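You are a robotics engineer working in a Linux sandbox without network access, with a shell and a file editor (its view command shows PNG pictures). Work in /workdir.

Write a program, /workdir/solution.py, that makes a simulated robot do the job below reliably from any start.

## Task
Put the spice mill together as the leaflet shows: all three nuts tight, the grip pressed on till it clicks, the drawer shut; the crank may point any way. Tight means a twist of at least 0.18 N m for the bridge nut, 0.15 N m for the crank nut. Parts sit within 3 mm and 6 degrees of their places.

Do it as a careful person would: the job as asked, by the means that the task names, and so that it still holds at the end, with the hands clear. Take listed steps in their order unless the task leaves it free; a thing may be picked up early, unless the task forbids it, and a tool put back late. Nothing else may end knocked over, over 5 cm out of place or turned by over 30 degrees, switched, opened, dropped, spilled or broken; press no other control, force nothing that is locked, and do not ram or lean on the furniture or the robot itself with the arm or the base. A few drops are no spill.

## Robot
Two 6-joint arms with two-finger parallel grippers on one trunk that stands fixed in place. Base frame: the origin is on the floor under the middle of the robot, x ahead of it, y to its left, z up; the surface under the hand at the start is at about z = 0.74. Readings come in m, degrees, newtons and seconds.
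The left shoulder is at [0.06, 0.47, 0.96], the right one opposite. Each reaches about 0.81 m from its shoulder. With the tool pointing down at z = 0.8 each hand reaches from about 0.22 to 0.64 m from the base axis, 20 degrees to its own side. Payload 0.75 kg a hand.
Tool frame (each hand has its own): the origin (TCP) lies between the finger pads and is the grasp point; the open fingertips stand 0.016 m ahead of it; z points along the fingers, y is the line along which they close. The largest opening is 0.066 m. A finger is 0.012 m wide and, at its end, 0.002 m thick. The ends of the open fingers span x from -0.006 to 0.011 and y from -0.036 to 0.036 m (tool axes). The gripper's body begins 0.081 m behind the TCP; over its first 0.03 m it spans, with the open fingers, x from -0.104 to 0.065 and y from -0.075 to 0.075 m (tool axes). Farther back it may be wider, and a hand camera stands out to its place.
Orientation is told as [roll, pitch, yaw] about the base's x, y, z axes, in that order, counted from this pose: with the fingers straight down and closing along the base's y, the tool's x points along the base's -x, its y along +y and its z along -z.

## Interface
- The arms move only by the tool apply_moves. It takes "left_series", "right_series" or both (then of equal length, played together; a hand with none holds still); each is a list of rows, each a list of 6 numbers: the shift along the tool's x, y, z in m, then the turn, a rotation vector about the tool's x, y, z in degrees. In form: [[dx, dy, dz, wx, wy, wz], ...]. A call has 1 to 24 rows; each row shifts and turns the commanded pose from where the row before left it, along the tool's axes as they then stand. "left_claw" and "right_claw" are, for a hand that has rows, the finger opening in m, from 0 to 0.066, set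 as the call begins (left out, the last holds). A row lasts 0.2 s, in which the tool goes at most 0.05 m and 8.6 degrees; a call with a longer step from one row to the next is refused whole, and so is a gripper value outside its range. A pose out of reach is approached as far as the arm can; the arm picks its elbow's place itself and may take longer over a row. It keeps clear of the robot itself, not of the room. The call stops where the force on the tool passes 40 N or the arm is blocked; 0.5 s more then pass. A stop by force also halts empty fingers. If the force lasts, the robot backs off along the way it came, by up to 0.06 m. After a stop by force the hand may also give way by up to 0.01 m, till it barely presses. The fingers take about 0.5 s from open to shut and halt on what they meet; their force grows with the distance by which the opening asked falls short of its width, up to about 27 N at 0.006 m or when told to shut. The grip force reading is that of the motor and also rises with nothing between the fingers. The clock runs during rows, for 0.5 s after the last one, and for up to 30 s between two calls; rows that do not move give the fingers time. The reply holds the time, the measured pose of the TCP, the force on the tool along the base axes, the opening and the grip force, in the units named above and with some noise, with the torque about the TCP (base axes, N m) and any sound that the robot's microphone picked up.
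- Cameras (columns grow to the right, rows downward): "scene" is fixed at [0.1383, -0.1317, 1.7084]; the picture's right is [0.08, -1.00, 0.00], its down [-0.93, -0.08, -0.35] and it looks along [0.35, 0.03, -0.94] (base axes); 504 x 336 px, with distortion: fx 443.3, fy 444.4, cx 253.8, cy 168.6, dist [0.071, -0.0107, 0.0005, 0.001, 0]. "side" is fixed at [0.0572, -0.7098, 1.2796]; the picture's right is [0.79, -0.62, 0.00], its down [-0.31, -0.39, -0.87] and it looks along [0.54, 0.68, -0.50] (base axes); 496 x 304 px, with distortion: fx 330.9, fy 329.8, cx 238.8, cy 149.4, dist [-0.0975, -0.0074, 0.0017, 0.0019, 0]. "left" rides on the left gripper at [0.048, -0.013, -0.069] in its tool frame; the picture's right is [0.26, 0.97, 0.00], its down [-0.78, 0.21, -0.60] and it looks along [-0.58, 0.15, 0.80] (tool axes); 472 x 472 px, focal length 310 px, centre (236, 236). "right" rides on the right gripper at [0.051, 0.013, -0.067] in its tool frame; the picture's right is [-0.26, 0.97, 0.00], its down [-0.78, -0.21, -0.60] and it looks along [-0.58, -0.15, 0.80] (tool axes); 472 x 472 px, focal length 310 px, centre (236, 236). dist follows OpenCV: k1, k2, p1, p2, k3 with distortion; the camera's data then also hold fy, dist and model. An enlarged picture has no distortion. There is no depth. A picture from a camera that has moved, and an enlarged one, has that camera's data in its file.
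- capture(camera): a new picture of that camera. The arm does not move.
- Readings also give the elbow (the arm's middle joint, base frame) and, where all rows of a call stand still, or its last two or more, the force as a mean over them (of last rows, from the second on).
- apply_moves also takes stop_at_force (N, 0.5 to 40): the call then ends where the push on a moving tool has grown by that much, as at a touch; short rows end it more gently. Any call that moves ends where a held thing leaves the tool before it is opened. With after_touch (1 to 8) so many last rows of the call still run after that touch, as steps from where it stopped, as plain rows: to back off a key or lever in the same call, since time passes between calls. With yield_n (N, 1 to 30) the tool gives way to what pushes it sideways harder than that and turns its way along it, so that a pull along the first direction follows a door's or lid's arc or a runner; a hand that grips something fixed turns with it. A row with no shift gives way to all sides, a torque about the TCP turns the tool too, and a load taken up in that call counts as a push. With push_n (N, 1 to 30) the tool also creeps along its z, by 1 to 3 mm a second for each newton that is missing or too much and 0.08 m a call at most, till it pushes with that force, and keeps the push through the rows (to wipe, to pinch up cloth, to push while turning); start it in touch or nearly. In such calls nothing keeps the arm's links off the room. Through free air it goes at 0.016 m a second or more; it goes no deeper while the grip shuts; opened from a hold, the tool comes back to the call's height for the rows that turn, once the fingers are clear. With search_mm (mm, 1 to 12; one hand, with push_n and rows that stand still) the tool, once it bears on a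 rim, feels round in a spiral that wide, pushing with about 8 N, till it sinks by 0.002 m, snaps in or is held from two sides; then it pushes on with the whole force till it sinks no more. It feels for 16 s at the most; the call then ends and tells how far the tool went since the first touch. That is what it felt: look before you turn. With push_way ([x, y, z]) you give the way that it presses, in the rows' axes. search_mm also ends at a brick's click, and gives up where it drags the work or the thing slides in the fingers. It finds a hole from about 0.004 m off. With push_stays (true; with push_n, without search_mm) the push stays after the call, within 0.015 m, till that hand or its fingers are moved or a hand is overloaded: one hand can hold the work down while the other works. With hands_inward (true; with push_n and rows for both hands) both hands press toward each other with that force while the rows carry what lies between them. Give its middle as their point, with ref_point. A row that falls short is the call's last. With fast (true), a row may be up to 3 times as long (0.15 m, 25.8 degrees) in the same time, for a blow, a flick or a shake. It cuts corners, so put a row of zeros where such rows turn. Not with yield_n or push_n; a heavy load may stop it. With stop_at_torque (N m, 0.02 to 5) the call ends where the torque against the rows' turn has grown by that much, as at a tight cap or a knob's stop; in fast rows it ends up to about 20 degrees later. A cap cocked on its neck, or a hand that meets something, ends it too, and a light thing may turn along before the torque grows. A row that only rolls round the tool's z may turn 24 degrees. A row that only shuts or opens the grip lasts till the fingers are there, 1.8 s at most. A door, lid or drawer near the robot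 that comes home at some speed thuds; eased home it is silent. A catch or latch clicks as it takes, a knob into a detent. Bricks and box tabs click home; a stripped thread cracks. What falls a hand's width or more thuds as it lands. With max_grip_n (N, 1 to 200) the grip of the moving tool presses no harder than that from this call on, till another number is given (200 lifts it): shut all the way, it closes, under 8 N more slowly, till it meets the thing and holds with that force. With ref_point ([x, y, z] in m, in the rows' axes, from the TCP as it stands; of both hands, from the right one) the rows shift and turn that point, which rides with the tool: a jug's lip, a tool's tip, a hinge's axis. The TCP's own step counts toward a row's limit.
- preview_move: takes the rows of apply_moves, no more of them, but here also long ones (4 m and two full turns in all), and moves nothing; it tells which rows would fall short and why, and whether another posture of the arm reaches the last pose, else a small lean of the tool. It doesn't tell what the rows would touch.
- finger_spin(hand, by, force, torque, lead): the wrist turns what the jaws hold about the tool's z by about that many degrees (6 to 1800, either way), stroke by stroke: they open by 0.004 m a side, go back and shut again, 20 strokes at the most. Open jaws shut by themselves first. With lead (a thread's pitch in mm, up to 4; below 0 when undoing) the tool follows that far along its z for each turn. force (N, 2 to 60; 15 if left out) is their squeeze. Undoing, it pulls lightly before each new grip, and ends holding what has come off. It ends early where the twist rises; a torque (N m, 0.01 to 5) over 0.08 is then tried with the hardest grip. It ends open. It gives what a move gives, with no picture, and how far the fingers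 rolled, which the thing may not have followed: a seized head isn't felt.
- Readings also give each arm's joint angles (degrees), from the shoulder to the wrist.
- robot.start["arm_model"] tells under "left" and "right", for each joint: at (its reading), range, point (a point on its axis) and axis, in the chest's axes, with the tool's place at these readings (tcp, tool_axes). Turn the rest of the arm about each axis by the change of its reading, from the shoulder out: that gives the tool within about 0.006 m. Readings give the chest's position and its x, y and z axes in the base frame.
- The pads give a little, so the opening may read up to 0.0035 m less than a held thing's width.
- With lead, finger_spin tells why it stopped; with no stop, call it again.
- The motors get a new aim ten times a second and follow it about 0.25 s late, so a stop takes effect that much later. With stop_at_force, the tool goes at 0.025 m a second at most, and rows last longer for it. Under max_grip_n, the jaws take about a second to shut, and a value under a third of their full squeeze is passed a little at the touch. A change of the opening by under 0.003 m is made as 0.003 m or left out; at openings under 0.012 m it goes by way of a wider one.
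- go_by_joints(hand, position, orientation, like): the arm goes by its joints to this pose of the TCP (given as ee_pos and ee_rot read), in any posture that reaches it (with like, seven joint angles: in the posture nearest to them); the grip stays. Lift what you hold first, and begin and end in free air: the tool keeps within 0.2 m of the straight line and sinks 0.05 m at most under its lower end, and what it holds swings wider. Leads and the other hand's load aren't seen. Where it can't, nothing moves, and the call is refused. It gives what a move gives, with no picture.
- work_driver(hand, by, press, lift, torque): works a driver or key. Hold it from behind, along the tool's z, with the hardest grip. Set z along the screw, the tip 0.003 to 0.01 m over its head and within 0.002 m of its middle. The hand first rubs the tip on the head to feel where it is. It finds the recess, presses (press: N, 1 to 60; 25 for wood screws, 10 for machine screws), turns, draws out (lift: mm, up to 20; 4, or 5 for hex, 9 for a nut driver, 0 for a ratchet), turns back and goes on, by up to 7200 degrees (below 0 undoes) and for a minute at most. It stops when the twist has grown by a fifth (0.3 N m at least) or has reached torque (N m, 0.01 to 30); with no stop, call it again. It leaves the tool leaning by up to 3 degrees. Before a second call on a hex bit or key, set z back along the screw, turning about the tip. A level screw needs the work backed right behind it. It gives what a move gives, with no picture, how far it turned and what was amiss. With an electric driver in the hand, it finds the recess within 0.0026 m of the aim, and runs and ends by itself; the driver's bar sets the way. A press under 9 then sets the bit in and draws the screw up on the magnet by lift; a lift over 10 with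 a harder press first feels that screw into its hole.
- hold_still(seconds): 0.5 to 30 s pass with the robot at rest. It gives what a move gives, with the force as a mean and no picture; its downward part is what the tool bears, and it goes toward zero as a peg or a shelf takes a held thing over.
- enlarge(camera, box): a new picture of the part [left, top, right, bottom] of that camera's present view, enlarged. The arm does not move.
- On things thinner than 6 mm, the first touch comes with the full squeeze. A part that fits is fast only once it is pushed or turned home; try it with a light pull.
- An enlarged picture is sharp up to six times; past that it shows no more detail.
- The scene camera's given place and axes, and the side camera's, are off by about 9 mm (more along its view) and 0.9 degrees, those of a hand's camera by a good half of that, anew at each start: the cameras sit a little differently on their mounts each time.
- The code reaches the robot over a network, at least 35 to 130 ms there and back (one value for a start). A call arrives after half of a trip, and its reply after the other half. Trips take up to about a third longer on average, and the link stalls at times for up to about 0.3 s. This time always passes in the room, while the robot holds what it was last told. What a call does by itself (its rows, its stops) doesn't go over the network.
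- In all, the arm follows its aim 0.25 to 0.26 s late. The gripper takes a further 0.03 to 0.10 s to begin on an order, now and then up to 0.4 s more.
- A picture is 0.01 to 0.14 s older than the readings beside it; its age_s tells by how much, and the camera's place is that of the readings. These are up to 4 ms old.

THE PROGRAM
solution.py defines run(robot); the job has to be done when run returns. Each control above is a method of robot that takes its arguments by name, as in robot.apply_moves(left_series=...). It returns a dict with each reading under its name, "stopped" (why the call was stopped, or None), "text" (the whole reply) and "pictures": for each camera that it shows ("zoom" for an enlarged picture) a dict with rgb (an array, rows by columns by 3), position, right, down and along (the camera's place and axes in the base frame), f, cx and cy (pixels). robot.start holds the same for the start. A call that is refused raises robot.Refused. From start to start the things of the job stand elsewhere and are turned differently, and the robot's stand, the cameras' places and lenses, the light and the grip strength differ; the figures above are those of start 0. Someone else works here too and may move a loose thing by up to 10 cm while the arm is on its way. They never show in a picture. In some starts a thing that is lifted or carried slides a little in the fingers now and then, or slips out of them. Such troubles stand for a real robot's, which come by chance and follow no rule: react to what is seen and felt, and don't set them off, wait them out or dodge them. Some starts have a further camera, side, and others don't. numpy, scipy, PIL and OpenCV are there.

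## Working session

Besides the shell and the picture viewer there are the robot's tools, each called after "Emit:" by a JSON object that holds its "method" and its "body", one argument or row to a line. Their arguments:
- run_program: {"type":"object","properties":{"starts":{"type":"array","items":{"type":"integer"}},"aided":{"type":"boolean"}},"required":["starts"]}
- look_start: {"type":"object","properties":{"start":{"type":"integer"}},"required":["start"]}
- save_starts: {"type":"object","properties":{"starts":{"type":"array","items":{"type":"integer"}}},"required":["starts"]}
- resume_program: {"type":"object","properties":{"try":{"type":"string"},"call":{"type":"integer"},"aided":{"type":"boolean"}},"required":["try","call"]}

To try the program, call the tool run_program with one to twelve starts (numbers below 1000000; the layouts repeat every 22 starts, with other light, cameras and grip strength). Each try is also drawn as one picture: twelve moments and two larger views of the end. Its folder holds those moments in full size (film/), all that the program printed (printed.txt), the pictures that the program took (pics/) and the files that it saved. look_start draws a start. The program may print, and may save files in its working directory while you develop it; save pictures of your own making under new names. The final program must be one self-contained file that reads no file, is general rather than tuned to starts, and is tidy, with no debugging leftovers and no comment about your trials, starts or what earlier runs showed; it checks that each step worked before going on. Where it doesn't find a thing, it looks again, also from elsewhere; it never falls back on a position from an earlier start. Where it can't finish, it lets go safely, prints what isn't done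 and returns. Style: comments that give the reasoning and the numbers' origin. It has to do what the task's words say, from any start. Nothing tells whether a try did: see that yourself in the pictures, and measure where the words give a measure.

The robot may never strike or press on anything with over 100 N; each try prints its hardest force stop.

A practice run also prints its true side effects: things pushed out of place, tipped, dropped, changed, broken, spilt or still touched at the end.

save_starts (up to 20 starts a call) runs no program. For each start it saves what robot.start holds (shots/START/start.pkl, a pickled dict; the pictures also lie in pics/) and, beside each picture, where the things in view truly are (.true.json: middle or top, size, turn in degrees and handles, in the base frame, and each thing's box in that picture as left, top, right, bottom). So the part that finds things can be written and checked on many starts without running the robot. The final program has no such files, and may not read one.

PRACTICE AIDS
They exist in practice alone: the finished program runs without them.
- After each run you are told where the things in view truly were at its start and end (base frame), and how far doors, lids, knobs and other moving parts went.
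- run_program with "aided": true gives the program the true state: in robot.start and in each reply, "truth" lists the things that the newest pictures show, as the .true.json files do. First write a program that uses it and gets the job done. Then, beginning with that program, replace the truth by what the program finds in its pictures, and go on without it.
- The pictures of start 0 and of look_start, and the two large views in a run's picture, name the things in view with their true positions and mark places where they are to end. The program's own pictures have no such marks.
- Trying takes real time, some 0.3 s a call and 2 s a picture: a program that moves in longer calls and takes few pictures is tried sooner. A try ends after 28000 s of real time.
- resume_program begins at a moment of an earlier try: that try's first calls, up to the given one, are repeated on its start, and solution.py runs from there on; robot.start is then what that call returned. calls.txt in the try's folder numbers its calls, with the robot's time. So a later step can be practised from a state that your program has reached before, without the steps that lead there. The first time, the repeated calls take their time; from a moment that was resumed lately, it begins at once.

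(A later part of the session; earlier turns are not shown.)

View /tmp/m.jpg

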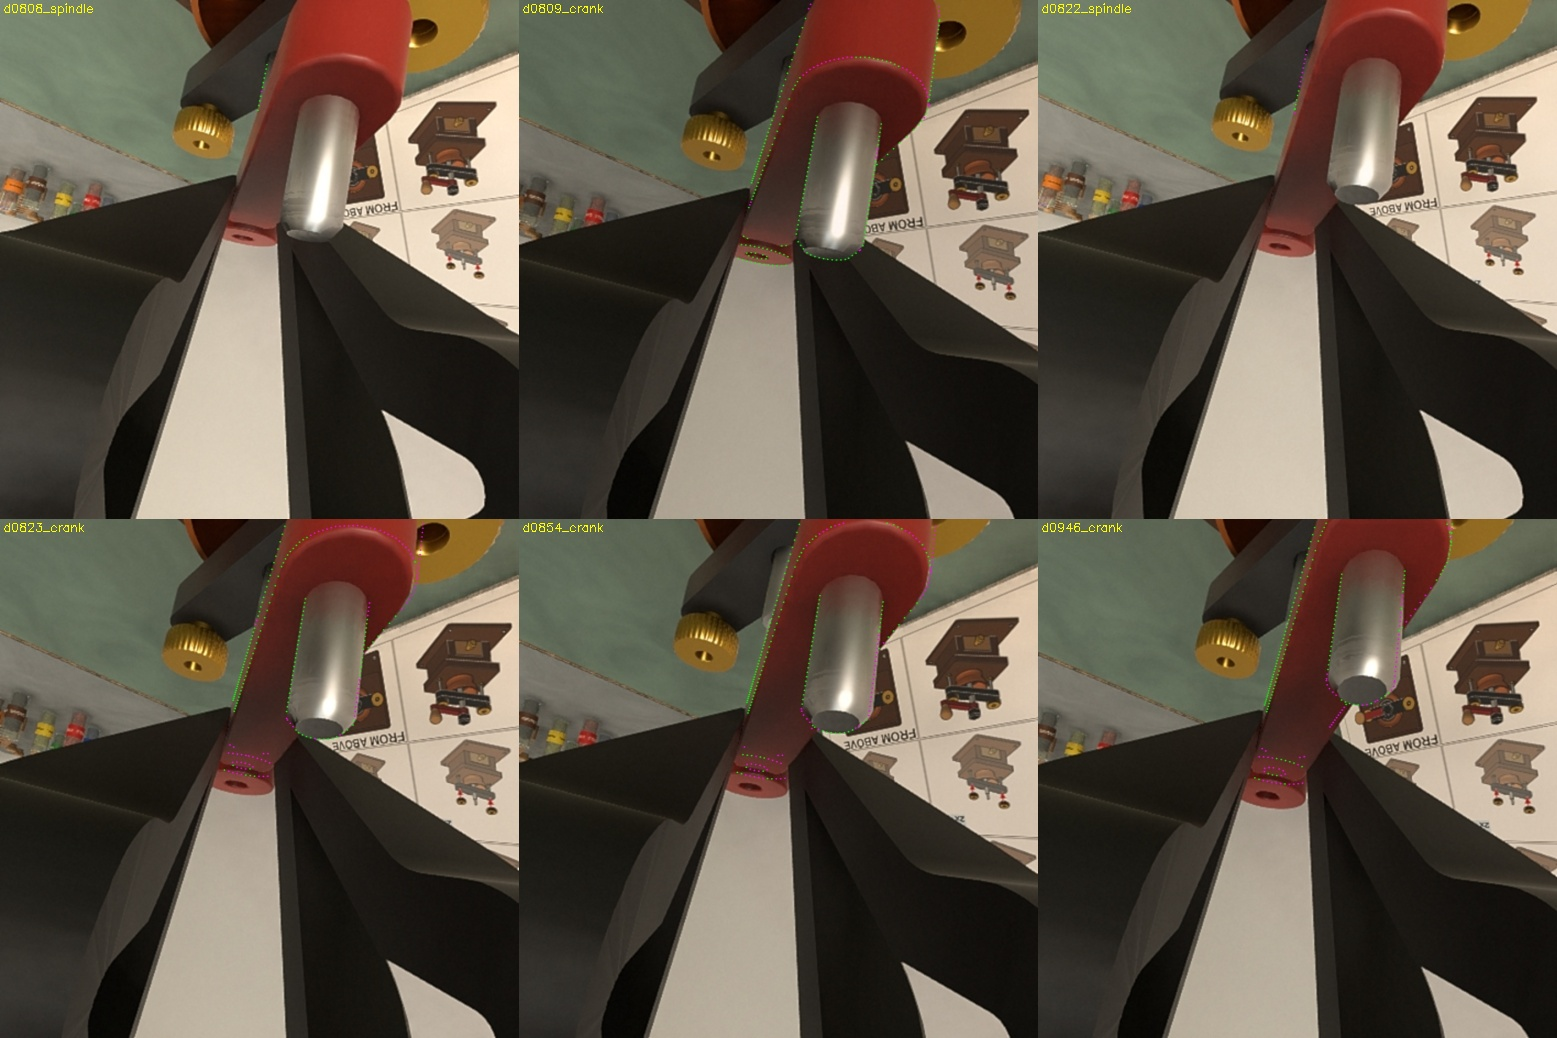

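```bash
cd /workdir/runs; awk '/==== STEP 2 /,/==== STEP 3/' 041_start26/printed.txt | cut -c1-130; awk '/==== STEP 1 /,/==== STEP 3/' 041_start25/printed.txt | cut -c1-130 | tail -90;  awk '/==== STEP 2 /,/==== STEP 3/' 041_start14/printed.txt | cut -c1-130 | tail -8
```

```text
==== STEP 2 shut the drawer call 132 t 144.6
   see 136 mill 0.78 n348 d [-0.23 -0.57  0.16  0.    0.19 -0.1 ]
    sink [-1.3   0.41 43.61  0.12  0.    0.43] 0 [-1.  -1.4  0.7]
    sink [-0.5   0.72 34.84 -0.32  0.06  0.08] 0 [-1.4 -2.6  1. ]
    sink [ 0.23  1.97 29.26  0.37  0.    0.06] 0 [-0.4 -0.4  0.3]
    sink [ 1.38  0.81 22.4   0.46 -0.31  0.04] 0 [-0.2 -0.8  1.6]
    sink [-0.12 -1.99 12.85 -0.19  0.13 -0.14] 0 [-1.5  0.   1. ]
    sink [-0.12 -2.29  2.97 -0.61  0.49 -0.21] 0 [-0.7 -3.2  0.9]
    sink [ 0.83 -0.94 -0.01 -0.05 -0.08 -0.07] 0 [-1.7 -3.1  1.6]
    push [-64.8   -0.82   0.2   -0.05  -0.08  -0.07] 0.0 [-1.7 -3.1  1.6]
    push [-61.12   2.76  -0.04   0.15  -0.25   0.26] 2.3 [-1.4 -2.   1.6]
    push [-56.14   0.56  -0.66   0.13  -0.04   0.16] 3.3 [-1.4 -2.7  1. ]
    push [-49.17  -0.24  -1.     0.24   0.09   0.11] 2.4 [-2.3 -2.9  1.4]
    push [-43.62   1.45  -0.75   0.13  -0.11   0.04] 2.8 [-1.8 -2.9  1.2]
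    push [-37.63  -1.34  -0.67  -0.11  -0.22  -0.18] 2.8 [-2.4 -2.3  1.5]
    push [-31.6   -0.07  -1.83  -0.15   0.11  -0.29] 2.8 [-2.8 -1.7  1.1]
    push [-24.95   0.7   -1.4   -0.18   0.33   0.2 ] 2.2 [-0.6 -1.9  1.2]
    push [-19.15  -0.38  -1.63   0.03   0.05   0.24] 2.4 [-1.7 -3.2  1.9]
    push [-13.61   1.02  -1.28   0.04  -0.03  -0.07] 2.8 [-1.9 -2.9  1.2]
    push [-10.84   2.59  -2.92  -0.1    0.08   0.17] 6.0 [-4.8 -3.3  2. ]
    push [-10.85   3.98  -3.83   0.07   0.2    0.4 ] 12.0 [-4.3 -2.3  1.8]
    push [-10.29   5.75  -5.36  -0.15   0.5    0.56] 17.5 [-15.7 -10.7   5.9]
   see 158 mill 0.66 n470 d [-0.17 -0.75  0.93 -0.16 -0.76 -0.26]
   see 158 drawer 0.74 n165 d [-10.77  -1.03   0.46  -0.26  -0.42   0.77]
  SHUT -0.7121931639278216 0.74 [-10.76  -1.08   0.6   -0.25  -0.42   0.78]
Trying to shut the drawer: the drawer stands 11 mm open.
   see 166 mill 0.57 n347 d [ 0.17 -1.18  0.18  0.07 -0.18 -0.23]
    sink [-0.33  1.63 27.53  0.1   0.34  0.22] 0 [-2.1 -2.1  1.7]
    sink [ 0.63  1.9  23.07  0.7  -0.24  0.04] 0 [-0.6 -1.8  0.7]
    sink [ 0.45  0.8  15.21  0.22 -0.29  0.11] 0 [ 0.4 -0.9  0.2]
    sink [-1.17 -1.22  5.14 -0.47  0.46  0.02] 0 [-1.6 -2.6  1.8]
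    sink [-0.64 -1.19 -1.93 -0.38  0.25 -0.09] 0 [-2.  -2.4  1.2]
    push [-31.39  -1.06  -2.03  -0.38   0.25  -0.09] 0.0 [-2.  -2.4  1.2]
    push [-26.1    1.66  -0.37   0.16  -0.3    0.04] 0.7 [-1.7 -1.8  1.1]
    push [-20.53   0.94  -0.61   0.03  -0.29   0.17] 1.1 [-1.4 -2.6  1. ]
    push [-15.07  -0.27  -0.86  -0.     0.03   0.17] 1.7 [-2.  -2.8  0.9]
    push [-11.42   2.11  -2.41   0.1    0.26   0.42] 4.0 [-3.9 -3.2  0.8]
    push [-11.24   4.8   -4.33  -0.02   0.15   0.36] 9.8 [-8.9 -5.4  3.5]
    push [-11.28   6.88  -5.55  -0.1    0.36   0.27] 15.9 [-16.1 -10.9   5.8]
   see 180 mill 0.67 n462 d [-0.14 -1.06  0.82 -0.1  -0.62 -0.19]
   see 180 drawer 0.85 n167 d [-11.02   0.13   1.08   0.01  -0.54   1.69]
  SHUT 0.2788113806048358 0.85 [-11.28   0.09   1.2    0.03  -0.54   1.68]
Trying to shut the drawer: the drawer stands 11 mm open.
   see 188 mill 0.56 n353 d [ 0.11 -0.71  0.36  0.01 -0.3  -0.2 ]
    sink [ 0.64  2.48 29.49  0.72 -0.43  0.04] 0 [ 0.1 -1.   0.5]
    sink [-0.77  2.34 23.    0.25  0.15  0.48] 0 [-1.  -1.   1.2]
    sink [-1.25 -0.83 12.87 -0.37  0.18  0.09] 0 [-1.5 -1.4  1.1]
    sink [-0.94 -0.92  3.99 -0.68  0.24 -0.  ] 0 [-2.  -2.7  1.4]
    sink [-0.09  0.74  0.41  0.34 -0.09 -0.02] 0 [-1.9 -2.2  0.9]
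    push [-31.38   0.85   0.25   0.34  -0.09  -0.02] 0.0 [-1.9 -2.2  0.9]
    push [-25.6    0.74  -0.59   0.28  -0.18  -0.01] 0.2 [-1.7 -2.8  1.8]
    push [-20.35  -0.47  -1.33   0.01   0.02  -0.13] 1.0 [-2.  -3.5  1.2]
    push [-14.21   1.4   -1.6   -0.06   0.14   0.18] 0.8 [-2.7 -3.4  1.8]
    push [-11.53   0.78  -2.72  -0.26   0.23   0.24] 4.2 [-3.8 -2.8  0.6]
    push [-11.36   4.76  -3.36  -0.15   0.36   0.49] 10.0 [-11.5  -8.    5.4]
    push [-11.11   6.73  -4.49  -0.43   0.65   0.47] 15.7 [-19.3 -13.4   8.3]
   see 202 mill 0.70 n457 d [ 0.28 -0.91  0.59 -0.12 -0.58 -0.23]
   see 202 drawer 0.76 n148 d [-1.46 -0.06 -0.33  0.33  1.4   0.96]
  SHUT 0.11348516894846483 0.76 [-1.58 -0.07 -0.32  0.34  1.4   0.96]
CHECKPOINT 2 call 203 t 245.0 wall 382
==== STEP 3 stand the spindle in the body call 203 t 245.0
==== STEP 1 put the drawer in call 215 t 231.3
PLAN drawer left 0.4 0.4 [-14.92  -0.    26.46] 20 [-256.92  131.78    0.      0.      0.     40.  ] right 0.2 0.2 [-21.08   0.   
CARRY drawer left 0.4 0.4 [ -14.92   -0.     26.46 -177.27    0.     31.26] [-256.92  131.78    0.      0.      0.     40.  ]
   see 218 drawer 0.70 n570 d [ 0.21 -1.7   0.91 -0.38 -0.18 -0.11]
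   see 220 drawer 0.68 n620 d [-0.22  0.07  1.14 -0.27 -0.13  0.01]
before [-0.99  1.14 -1.79  0.08  0.19  0.36]
width 57.0 [-0.99  1.14 -1.79  0.08  0.19  0.36]
   see 235 drawer 0.64 n591 d [-0.79 -0.81 -0.37  0.45  0.15 -0.06]
   see 240 drawer 0.69 n599 d [-0.04 -0.04  0.02 -0.44  0.38 -0.08]
    sink [ 0.49  1.44 12.48  0.24  0.52  0.12] 0 [-0.7  2.   1.4]
    sink [ 1.77  0.11  8.7   0.12 -0.15  0.38] 0 [-0.4  1.1  0.6]
    sink [ 0.27 -0.41  5.59 -0.22 -0.28 -0.29] 0 [ 0.4 -0.4  0.6]
    sink [-0.53 -0.1   2.16 -0.12 -0.1  -0.27] 0 [-0.4  1.3  1.3]
    sink [-0.74  0.01  0.15  0.02  0.01 -0.04] 0 [-0.9  2.2  3.7]
   see 254 drawer 0.88 n515 d [-2.69  2.61 -1.06 -0.33 -0.12  0.05]
   see 256 drawer 0.77 n566 d [ 0.18 -0.11 -1.07 -0.24  0.12 -0.06]
before [-0.03  0.43 -0.44 -0.23 -0.09  0.15]
width 57.0 [ 0.21  0.15 -0.64 -0.21  0.2   0.22]
   see 268 drawer 0.80 n540 d [ 0.03  0.23  0.7  -0.01  0.14  0.27]
    sink [-1.66 -1.82 17.46 -0.41  0.27 -0.3 ] 0 [-2.3 -1.9  0.5]
    sink [ 1.12  1.25  9.41  0.06 -0.14  0.14] 0 [ 0.  -0.5  0.4]
    sink [ 0.3   1.34 -0.29  0.34 -0.15  0.23] 0 [-0.1 -0.1 -0.2]
   see 275 mill 0.79 n411 d [ 1.21 -0.95  0.19  0.08 -0.07 -0.07]
   see 276 drawer 0.78 n538 d [ 0.04 -0.01  0.01 -0.03 -0.08  0.02]
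    sink [ 0.01 -2.03  2.79 -0.34  0.24 -0.16] 0 [-1.8 -2.   0.6]
    sink [ 1.65 -0.34 -0.15  0.04 -0.07 -0.34] 0 [-1.5 -1.1 -0.8]
    push [-42.35  -0.28  -0.7    0.04  -0.07  -0.34] 0.0 [-1.5 -1.1 -0.8]
    push [-39.19   2.55  -0.41   0.25   0.05   0.33] 0.3 [-2.3 -1.6  0.9]
    push [-37.6    0.65  -0.82   0.16   0.06   0.6 ] 2.3 [-1.7 -0.7  1. ]
    push [-33.33  -1.    -0.92   0.25  -0.05  -0.17] 1.5 [-3.6 -2.   0. ]
    push [-29.13   0.48  -0.9   -0.22  -0.35  -0.22] 0.8 [-3.7 -2.2  1.9]
    push [-26.96   0.7   -0.9   -0.31  -0.23   0.16] 2.1 [-3.2 -1.3  1.8]
    push [-23.94   0.18  -0.59   0.09   0.19   0.09] 2.6 [-2.6 -2.   1.8]
    push [-18.98  -0.48  -0.39   0.1    0.2   -0.  ] 1.1 [-2.6 -1.6  1.8]
    push [-16.5   -0.46  -0.39   0.11   0.21  -0.  ] 2.2 [-3.2 -1.7  1.8]
    push [-12.99   0.35  -0.44   0.39  -0.2   -0.21] 2.1 [-3.  -2.7  1.3]
    push [-9.22  1.26 -0.59 -0.26 -0.09 -0.02] 1.9 [-3.  -2.4  0.7]
    push [-6.25  0.18 -0.69 -0.25 -0.08  0.19] 2.4 [-2.6 -2.4  1.7]
    push [-3.08 -0.28 -0.61  0.04 -0.07 -0.02] 2.7 [-2.9 -2.1  1.8]
    push [-0.19  0.23 -0.81  0.04 -0.17 -0.01] 3.3 [-2.8 -1.3  1.7]
    sink [-0.09  0.33  1.98  0.14 -0.16  0.02] 0 [0.3 1.  3.8]
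    sink [ 0.01  0.23  1.98  0.14 -0.16  0.02] 2.0 [-1.6 -1.2  4.1]
    sink [ 0.19  0.25  0.42 -0.05  0.14  0.06] 0 [-3.7 -3.   4.8]
CHECKPOINT 1 call 303 t 341.8 wall 552
==== STEP 2 shut the drawer call 303 t 341.8
   see 307 mill 0.77 n353 d [-0.14 -0.91  0.3   0.21 -0.09  0.08]
    sink [-0.47  1.25 40.24  0.07 -0.06  0.13] 0 [-1.3 -0.5  0.6]
    sink [-0.36 -0.25 31.66  0.02 -0.1   0.07] 0 [-1.2 -0.6  0.7]
    sink [ 0.17 -3.02 23.21 -0.42  0.48  0.02] 0 [-1.5 -1.3  0.3]
    sink [ 0.9  -1.38 13.24  0.1   0.13 -0.23] 0 [-1.7 -2.   1.1]
    sink [ 0.37  0.29  5.91  0.11  0.1  -0.22] 0 [-0.9 -1.   1.7]
    sink [-0.04  0.17  0.5  -0.07 -0.13  0.16] 0 [-1.3 -0.8  1.7]
    push [-65.85   0.07   0.4   -0.07  -0.13   0.16] 0.0 [-1.3 -0.8  1.7]
    push [-61.86   1.64   0.6   -0.25  -0.42   0.32] 2.0 [-0.9 -1.3  1. ]
    push [-56.25   0.47  -0.48  -0.02   0.11  -0.28] 2.4 [-1.7 -1.3  1. ]
    push [-49.14   0.55  -0.69   0.1    0.02   0.07] 1.3 [-0.4 -0.7  1.3]
    push [-43.24  -0.08  -0.61   0.29  -0.08   0.1 ] 1.4 [-2.2 -1.8  1.5]
    push [-37.94   0.64  -2.09   0.02   0.26  -0.13] 2.1 [-0.7 -1.8  1.6]
    push [-31.2   -1.61  -1.61  -0.11   0.08  -0.39] 1.4 [-2.2 -1.5  1.2]
    push [-25.95   0.38  -1.39  -0.16  -0.42   0.23] 2.1 [-2.  -1.4  1.4]
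    push [-20.03   1.    -0.41   0.07   0.12   0.23] 2.2 [-1.9 -2.2  1.5]
    push [-13.36  -1.63  -1.74   0.13   0.23   0.1 ] 1.5 [-2.1 -1.3  1.1]
    push [-11.07   4.14  -3.88   0.25   0.15   0.35] 5.2 [-4.6 -1.   1.4]
    push [-10.93   4.9   -4.63  -0.2    0.48   0.49] 11.1 [-9.1 -2.8  2. ]
    push [-10.18   6.16  -5.58  -0.47   0.81   0.57] 16.3 [-20.6  -9.5   8.8]
   see 328 mill 0.63 n488 d [ 0.03 -0.85  0.79 -0.03 -0.68 -0.03]
   see 328 drawer 0.72 n127 d [-5.2  -0.85  0.07 -0.16  0.18  0.81]
  SHUT -0.817804921200846 0.72 [-5.2  -0.85  0.13 -0.15  0.18  0.81]
Trying to shut the drawer: the drawer stands 5 mm open.
   see 336 mill 0.61 n428 d [ 0.34 -0.58  0.42  0.11 -0.16  0.19]
    sink [-0.33  0.77 30.02  0.15 -0.32 -0.11] 0 [-1.  -0.5  1. ]
    sink [-1.42  1.52 22.1   0.03 -0.04  0.34] 0 [-1.9 -0.4  1.2]
    sink [-0.24 -0.51 14.68  0.04  0.02  0.25] 0 [-0.8 -0.6  0.9]
    sink [ 0.41  0.15  4.45  0.16  0.3  -0.09] 0 [-0.9 -1.3  0.7]
    sink [ 0.54 -0.62  0.8  -0.21  0.19  0.05] 0 [-2.4 -1.4  1.2]
    push [-24.66  -0.71   0.73  -0.21   0.19   0.05] 0.0 [-2.4 -1.4  1.2]
    push [-19.14  -0.69  -1.13  -0.01  -0.32  -0.12] 0.5 [-2.7 -2.2  1.3]
    push [-12.92   0.82  -0.21  -0.33  -0.38  -0.03] 0.3 [-1.5 -1.7  1.7]
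    push [-11.62   4.3   -2.7    0.34   0.44   0.33] 5.0 [-4.3 -2.2  1.1]
    push [-11.24   4.78  -3.21   0.02   0.45   0.44] 10.6 [-10.7  -5.3   5.3]
    push [-10.86   6.36  -4.73  -0.24   0.57   0.52] 16.2 [-22.1 -10.9  10.5]
   see 349 mill 0.66 n490 d [-0.26 -0.43  0.73  0.05 -0.22  0.05]
   see 349 drawer 0.75 n124 d [ 0.33 -0.82 -0.12 -0.12 -0.05  0.64]
  SHUT -0.13625156725058218 0.75 [ 0.33 -0.82 -0.12 -0.11 -0.05  0.64]
CHECKPOINT 2 call 350 t 405.0 wall 633
==== STEP 3 stand the spindle in the body call 350 t 405.0
    push [-10.99  -1.81  -1.63   0.35   0.13  -0.49] 6.7 [-2.   2.   1.4]
    push [-10.81  -3.87  -3.82   0.06   0.03  -0.68] 12.6 [-6.1  2.4  1.1]
    push [-10.91  -5.22  -4.02   0.17   0.13  -0.73] 18.7 [-9.8  5.   4.2]
   see 172 mill 0.73 n427 d [-0.14  0.45  1.28  0.19 -0.24  0.29]
   see 172 drawer 0.75 n107 d [ 1.82  0.15  0.27  0.11 -0.11 -0.2 ]
  SHUT -0.09183642161152505 0.75 [ 1.82  0.14  0.27  0.11 -0.11 -0.2 ]
CHECKPOINT 2 call 173 t 188.9 wall 291
==== STEP 3 stand the spindle in the body call 173 t 188.9
```

```bash
cd /workdir; ls; wc -l src/*.py
```

```text
build.py
dev
mont.py
pics
runs
shots
show.sh
solution.py
src
src_041
src_ctx6
start0
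    93 src/00_head.py
   136 src/10_shapes.py
   160 src/20_vision.py
   200 src/30_arm.py
   176 src/40_plan.py
   158 src/50_survey.py
   259 src/60_job.py
   262 src/70_handle.py
   218 src/75_clear.py
   280 src/80_steps.py
   292 src/90_job.py
  2234 total
```

```bash
cd /workdir; cat src/30_arm.py
```

```text
# ---------------------------------------------------------------------------------------------------------------
# The arms.  The links' lengths and the joints' ranges are those of robot.start["arm_model"].
# ---------------------------------------------------------------------------------------------------------------

SHOULDERS = {'left': np.array([60, 470, 960.0]), 'right': np.array([60, -470, 960.0])}
UPPER_ARM, ELBOW_KINK, FOREARM, HAND = np.hypot(60, 300), np.degrees(np.arctan2(60, 300)), 300, 200
# The ranges less a margin for sag and corrections; elbow and wrist also keep away from straight.
LOWEST, HIGHEST = np.array([-120, -95, 28, -150, 14, -168]), np.array([120, 67, 165, 150, 122, 168])
OPEN = 66


def forward(q, side):
    """The pose that the robot reads at joint angles q, in its base frame."""
    return (shift(*SHOULDERS[side]) @ turn(2, q[0]) @ turn(1, q[1]) @ shift(60, 0, 300) @ turn(1, q[2])
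            @ shift(z=FOREARM) @ turn(2, q[3]) @ turn(1, q[4]) @ turn(2, q[5]) @ shift(z=HAND))


def inverse(M, side):
    """The joint angles for such a pose, elbow up; the elbow is straight where the pose is out of reach."""
    wrist = M[:3, 3] - HAND * M[:3, 2] - SHOULDERS[side]
    bend = np.arccos(np.clip((wrist @ wrist - UPPER_ARM ** 2 - FOREARM ** 2) / (2 * UPPER_ARM * FOREARM), -1, 1))
    q1, q3 = heading(wrist), np.degrees(bend) + ELBOW_KINK
    q2 = (heading((wrist[2], norm(wrist[:2]))) - ELBOW_KINK
          - heading((UPPER_ARM + FOREARM * np.cos(bend), FOREARM * np.sin(bend))))
    W = (turn(2, q1) @ turn(1, q2 + q3)).T @ pose(M[:3, :3])
    return np.array([q1, q2, q3, heading(W[:2, 2]), slant(W), heading((-W[2, 0], W[2, 1]))])


class Arm:
    """One arm with its gripper and camera.

    The true tool pose is base @ forward(read angles + offsets) @ tool; calibration finds all three.  Moves are
    always counted from the pose that is read, so whatever the last move fell short by is made up in the next.
    """

    def __init__(self, robot, side):
        self.robot, self.side = robot, side
        self.base, self.offsets, self.tool = np.eye(4), np.zeros(6), np.eye(4)
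        self.held, self.hold, self.heard = None, None, ''       # held is a part and its pose in the tool's frame
        self.take(robot.start)
        self.mount = inv(self.reading) @ camera_pose(robot.start['pictures'][side])
        self.eye = self.mount
        self.lens = robot.start['pictures'][side]

    def take(self, reply):
        R = Rotation.from_euler('xyz', reply[self.side + '_ee_rot'], degrees=True).as_matrix() @ np.diag([-1, 1, -1])
        self.reading = pose(R, np.array(reply[self.side + '_ee_pos']) * 1e3)
        self.width = reply[self.side + '_gripper_width'] * 1e3
        self.force = np.array(reply[self.side + '_ft_force'], float)
        self.torque = np.array(reply[self.side + '_wrist_torque'], float)
        self.reply = reply
        self.heard += reply.get('heard') or ''

    def pose_at(self, q):
        return self.base @ forward(q + self.offsets, self.side) @ self.tool

    def joints_for(self, P):
        return inverse(inv(self.base) @ P @ inv(self.tool), self.side) - self.offsets

    @property
    def joints(self):
        return inverse(self.reading, self.side)

    @property
    def pose(self):
        return self.pose_at(self.joints)

    @property
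    def shoulder(self):
        return apply(self.base, SHOULDERS[self.side])

    def margin(self, P):
        """How many degrees the joints have to spare at a pose."""
        q = self.joints_for(P)
        return min((q - LOWEST).min(), (HIGHEST - q).min())

    def strain(self, P):
        """Grows as the elbow straightens: a step outward then also moves the hand up or down, by up to seven times."""
        return max(1 / np.sin(np.radians(max(self.joints_for(P)[2] - ELBOW_KINK, 5)) / 2) / 3 - 0.7, 0)

    def play(self, readings, claw=None, **options):
        """Moves through poses as the robot would read them.  Tells whether the move ran to its end."""
        for first in range(0, len(readings), 24):
            last, rows = self.reading, []
            for M in readings[first:first + 24]:
                row = to_vector(inv(last) @ M)
                # What the arm lags by comes on top of the first row, which must stay within a row's limits.
                row /= max(1, max(norm(row[:3]) / 48, norm(row[3:]) / 8.4) / (3 if options.get('fast') else 1))
                rows.append([float(v) for v in (*row[:3] / 1e3, *row[3:])])
                last = last @ from_vector(row)
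            order = {self.side + '_series': rows, **options}
            if claw is not None:
                order[self.side + '_claw'] = float(np.clip(claw, 0, OPEN)) / 1e3
            self.take(self.robot.apply_moves(**order))
            if self.held and self.width < 0.4 * self.hold.grasp.width:
                (thing, held), self.held = self.held, None
                thing.pose = self.pose @ held
                raise Trouble(f'the {thing.kind} slipped out of the fingers', thing)
            if self.reply['stopped']:
                return False
        return True

    def follow(self, poses, claw=None, **options):
        return self.play([forward(self.joints_for(P), self.side) for P in poses], claw, **options)

    def line(self, P, step=12.0, claw=None, **options):
        """Goes straight to a pose in rows of about step."""
        start = self.pose
        way = gap(start, P)
        n = int(max(norm(way[:3]) / step, norm(way[3:]) / min(step, 6))) + 1
        return self.follow([moved(start, way * (i + 1) / n) for i in range(n)], claw, **options)

    def swing(self, q, claw=None):
        """Goes to joint angles, turning all joints evenly; it starts and ends softly."""
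        start = self.joints
        probe = [forward(start + (q - start) * t, self.side) for t in np.linspace(0, 1, 9)]
        ways = np.array([gap(a, b) for a, b in zip(probe, probe[1:])])
        n = int(8 * max(norm(ways[:, :3], axis=1).max() / 40, norm(ways[:, 3:], axis=1).max() / 7)) + 3
        speed = np.r_[0.3, np.ones(n - 2), 0.3]
        return self.play([forward(start + (q - start) * t, self.side) for t in np.cumsum(speed) / speed.sum()], claw)

    @property
    def overstretched(self):
        """Whether the elbow has gone through straight; it can't fold from there."""
        return self.reply[self.side + '_joint angles'][3] < ELBOW_KINK + 1

    def jump(self, q):
        """Goes to joint angles by the robot's own way, which also brings an overstretched elbow back."""
        M, mirror = forward(q, self.side), -1 if self.side == 'left' else 1
        angles = Rotation.from_matrix(M[:3, :3] @ np.diag([-1, 1, -1])).as_euler('xyz', degrees=True)
        like = np.insert(q * (mirror, 1, 1, mirror, 1, mirror), 2, 0)
        self.take(self.robot.go_by_joints(hand=self.side, position=list(M[:3, 3] / 1e3), orientation=list(angles),
                                          like=list(like)))

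    def jaws(self, width, **options):
        self.play([self.reading] * 2, width, **options)

    def settle(self, P, within=0.6, above=1.5, below=1.5, tries=8):
        """Creeps to a pose through the joints' friction.  It nears the height from above, where the lag is least."""
        for _ in range(tries):
            way = gap(self.pose, P)
            if -above < way[2] < below:
                if norm(way[:2]) < within and norm(way[3:]) < 0.7:
                    break
                way[2] = 0
            way[2] *= 0.7 if way[2] < 0 else 1.3
            self.line(moved(self.pose, way), 2)

    def nod(self, depth):
        """Aims lower with the shoulder alone.  Till that overcomes its friction, the hand then stays where it is."""
        reach = norm((self.pose[:3, 3] - self.shoulder)[:2])
        self.play([forward(self.joints + (0, np.degrees(depth / reach) * k, 0, 0, 0, 0), self.side) for k in (0.5, 1)])

    @property
    def bearing(self):
        """Whether the hand presses down on something: in free air the joints' friction reads as 3 N at most."""
        return self.force[2] > 5

    def ease(self):
        """Takes the downward push off, so that the hand doesn't drop when it lets go.  It gives 1 mm for up to 1.3 N."""
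        for _ in range(5):
            if self.force[2] < 3:
                break
            self.line(shift(z=self.force[2] - 1) @ self.pose, 6)

    def fingers(self, tool, shapes=FINGER_MASKS):
        return [(shape, tool @ shift(y=side * self.width / 2)) for shape, side in zip(shapes, (1, -1))]

    def look(self, at=None, size=None):
        """A view from the hand's camera; with a point, enlarged to about size (mm) around it."""
        if at is None:
            picture = self.robot.capture(camera=self.side)['pictures'][self.side]
        else:
            whole = View(self.lens, self.pose @ self.eye)
            half = np.clip(0.5 * size * whole.f / norm(at - whole.camera[:3, 3]), 45, whole.size.min() / 2)
            u = np.clip(whole.pixels(at), half, whole.size - half)
            box = [int(v) for v in (*(u - half), *(u + half))]
            picture = self.robot.enlarge(camera=self.side, box=box)['pictures']['zoom']
        self.reading = camera_pose(picture) @ inv(self.mount)
        if self.held:
            self.held[0].pose = self.pose @ self.held[1]
        view = View(picture, self.pose @ self.eye, self.fingers(self.pose))
        view.joints = self.joints
        return view

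    def find_eye(self):
        """Finds how the camera really sits on the hand, from the fingers' outlines at three openings."""
        sights = []
        for width in (26, 45, OPEN):
            self.jaws(width)
            view = self.look()
            view.camera, view.blockers = self.mount, []
            sights += [(view, shape, offset) for shape, offset in self.fingers(np.eye(4), FINGERS)]
        # The mount is off by up to 10 mm, mostly along the view, and by about half a degree.
        fits = [fit(sights, shift(*self.mount[:3, 2] * depth), np.eye(4), (3, 3, 6, 0.4, 0.4, 0.4), self.mount,
                    reaches=(30, 20, 14, 10, 6, 4, 3, 2, 2)) for depth in (-9, -3, 3, 9)]
        best = max(fits, key=lambda f: f.score)
        self.eye = inv(best.pose) @ self.mount
        print('eye', best.score, self.eye[:3, 3])
        return best.score
```

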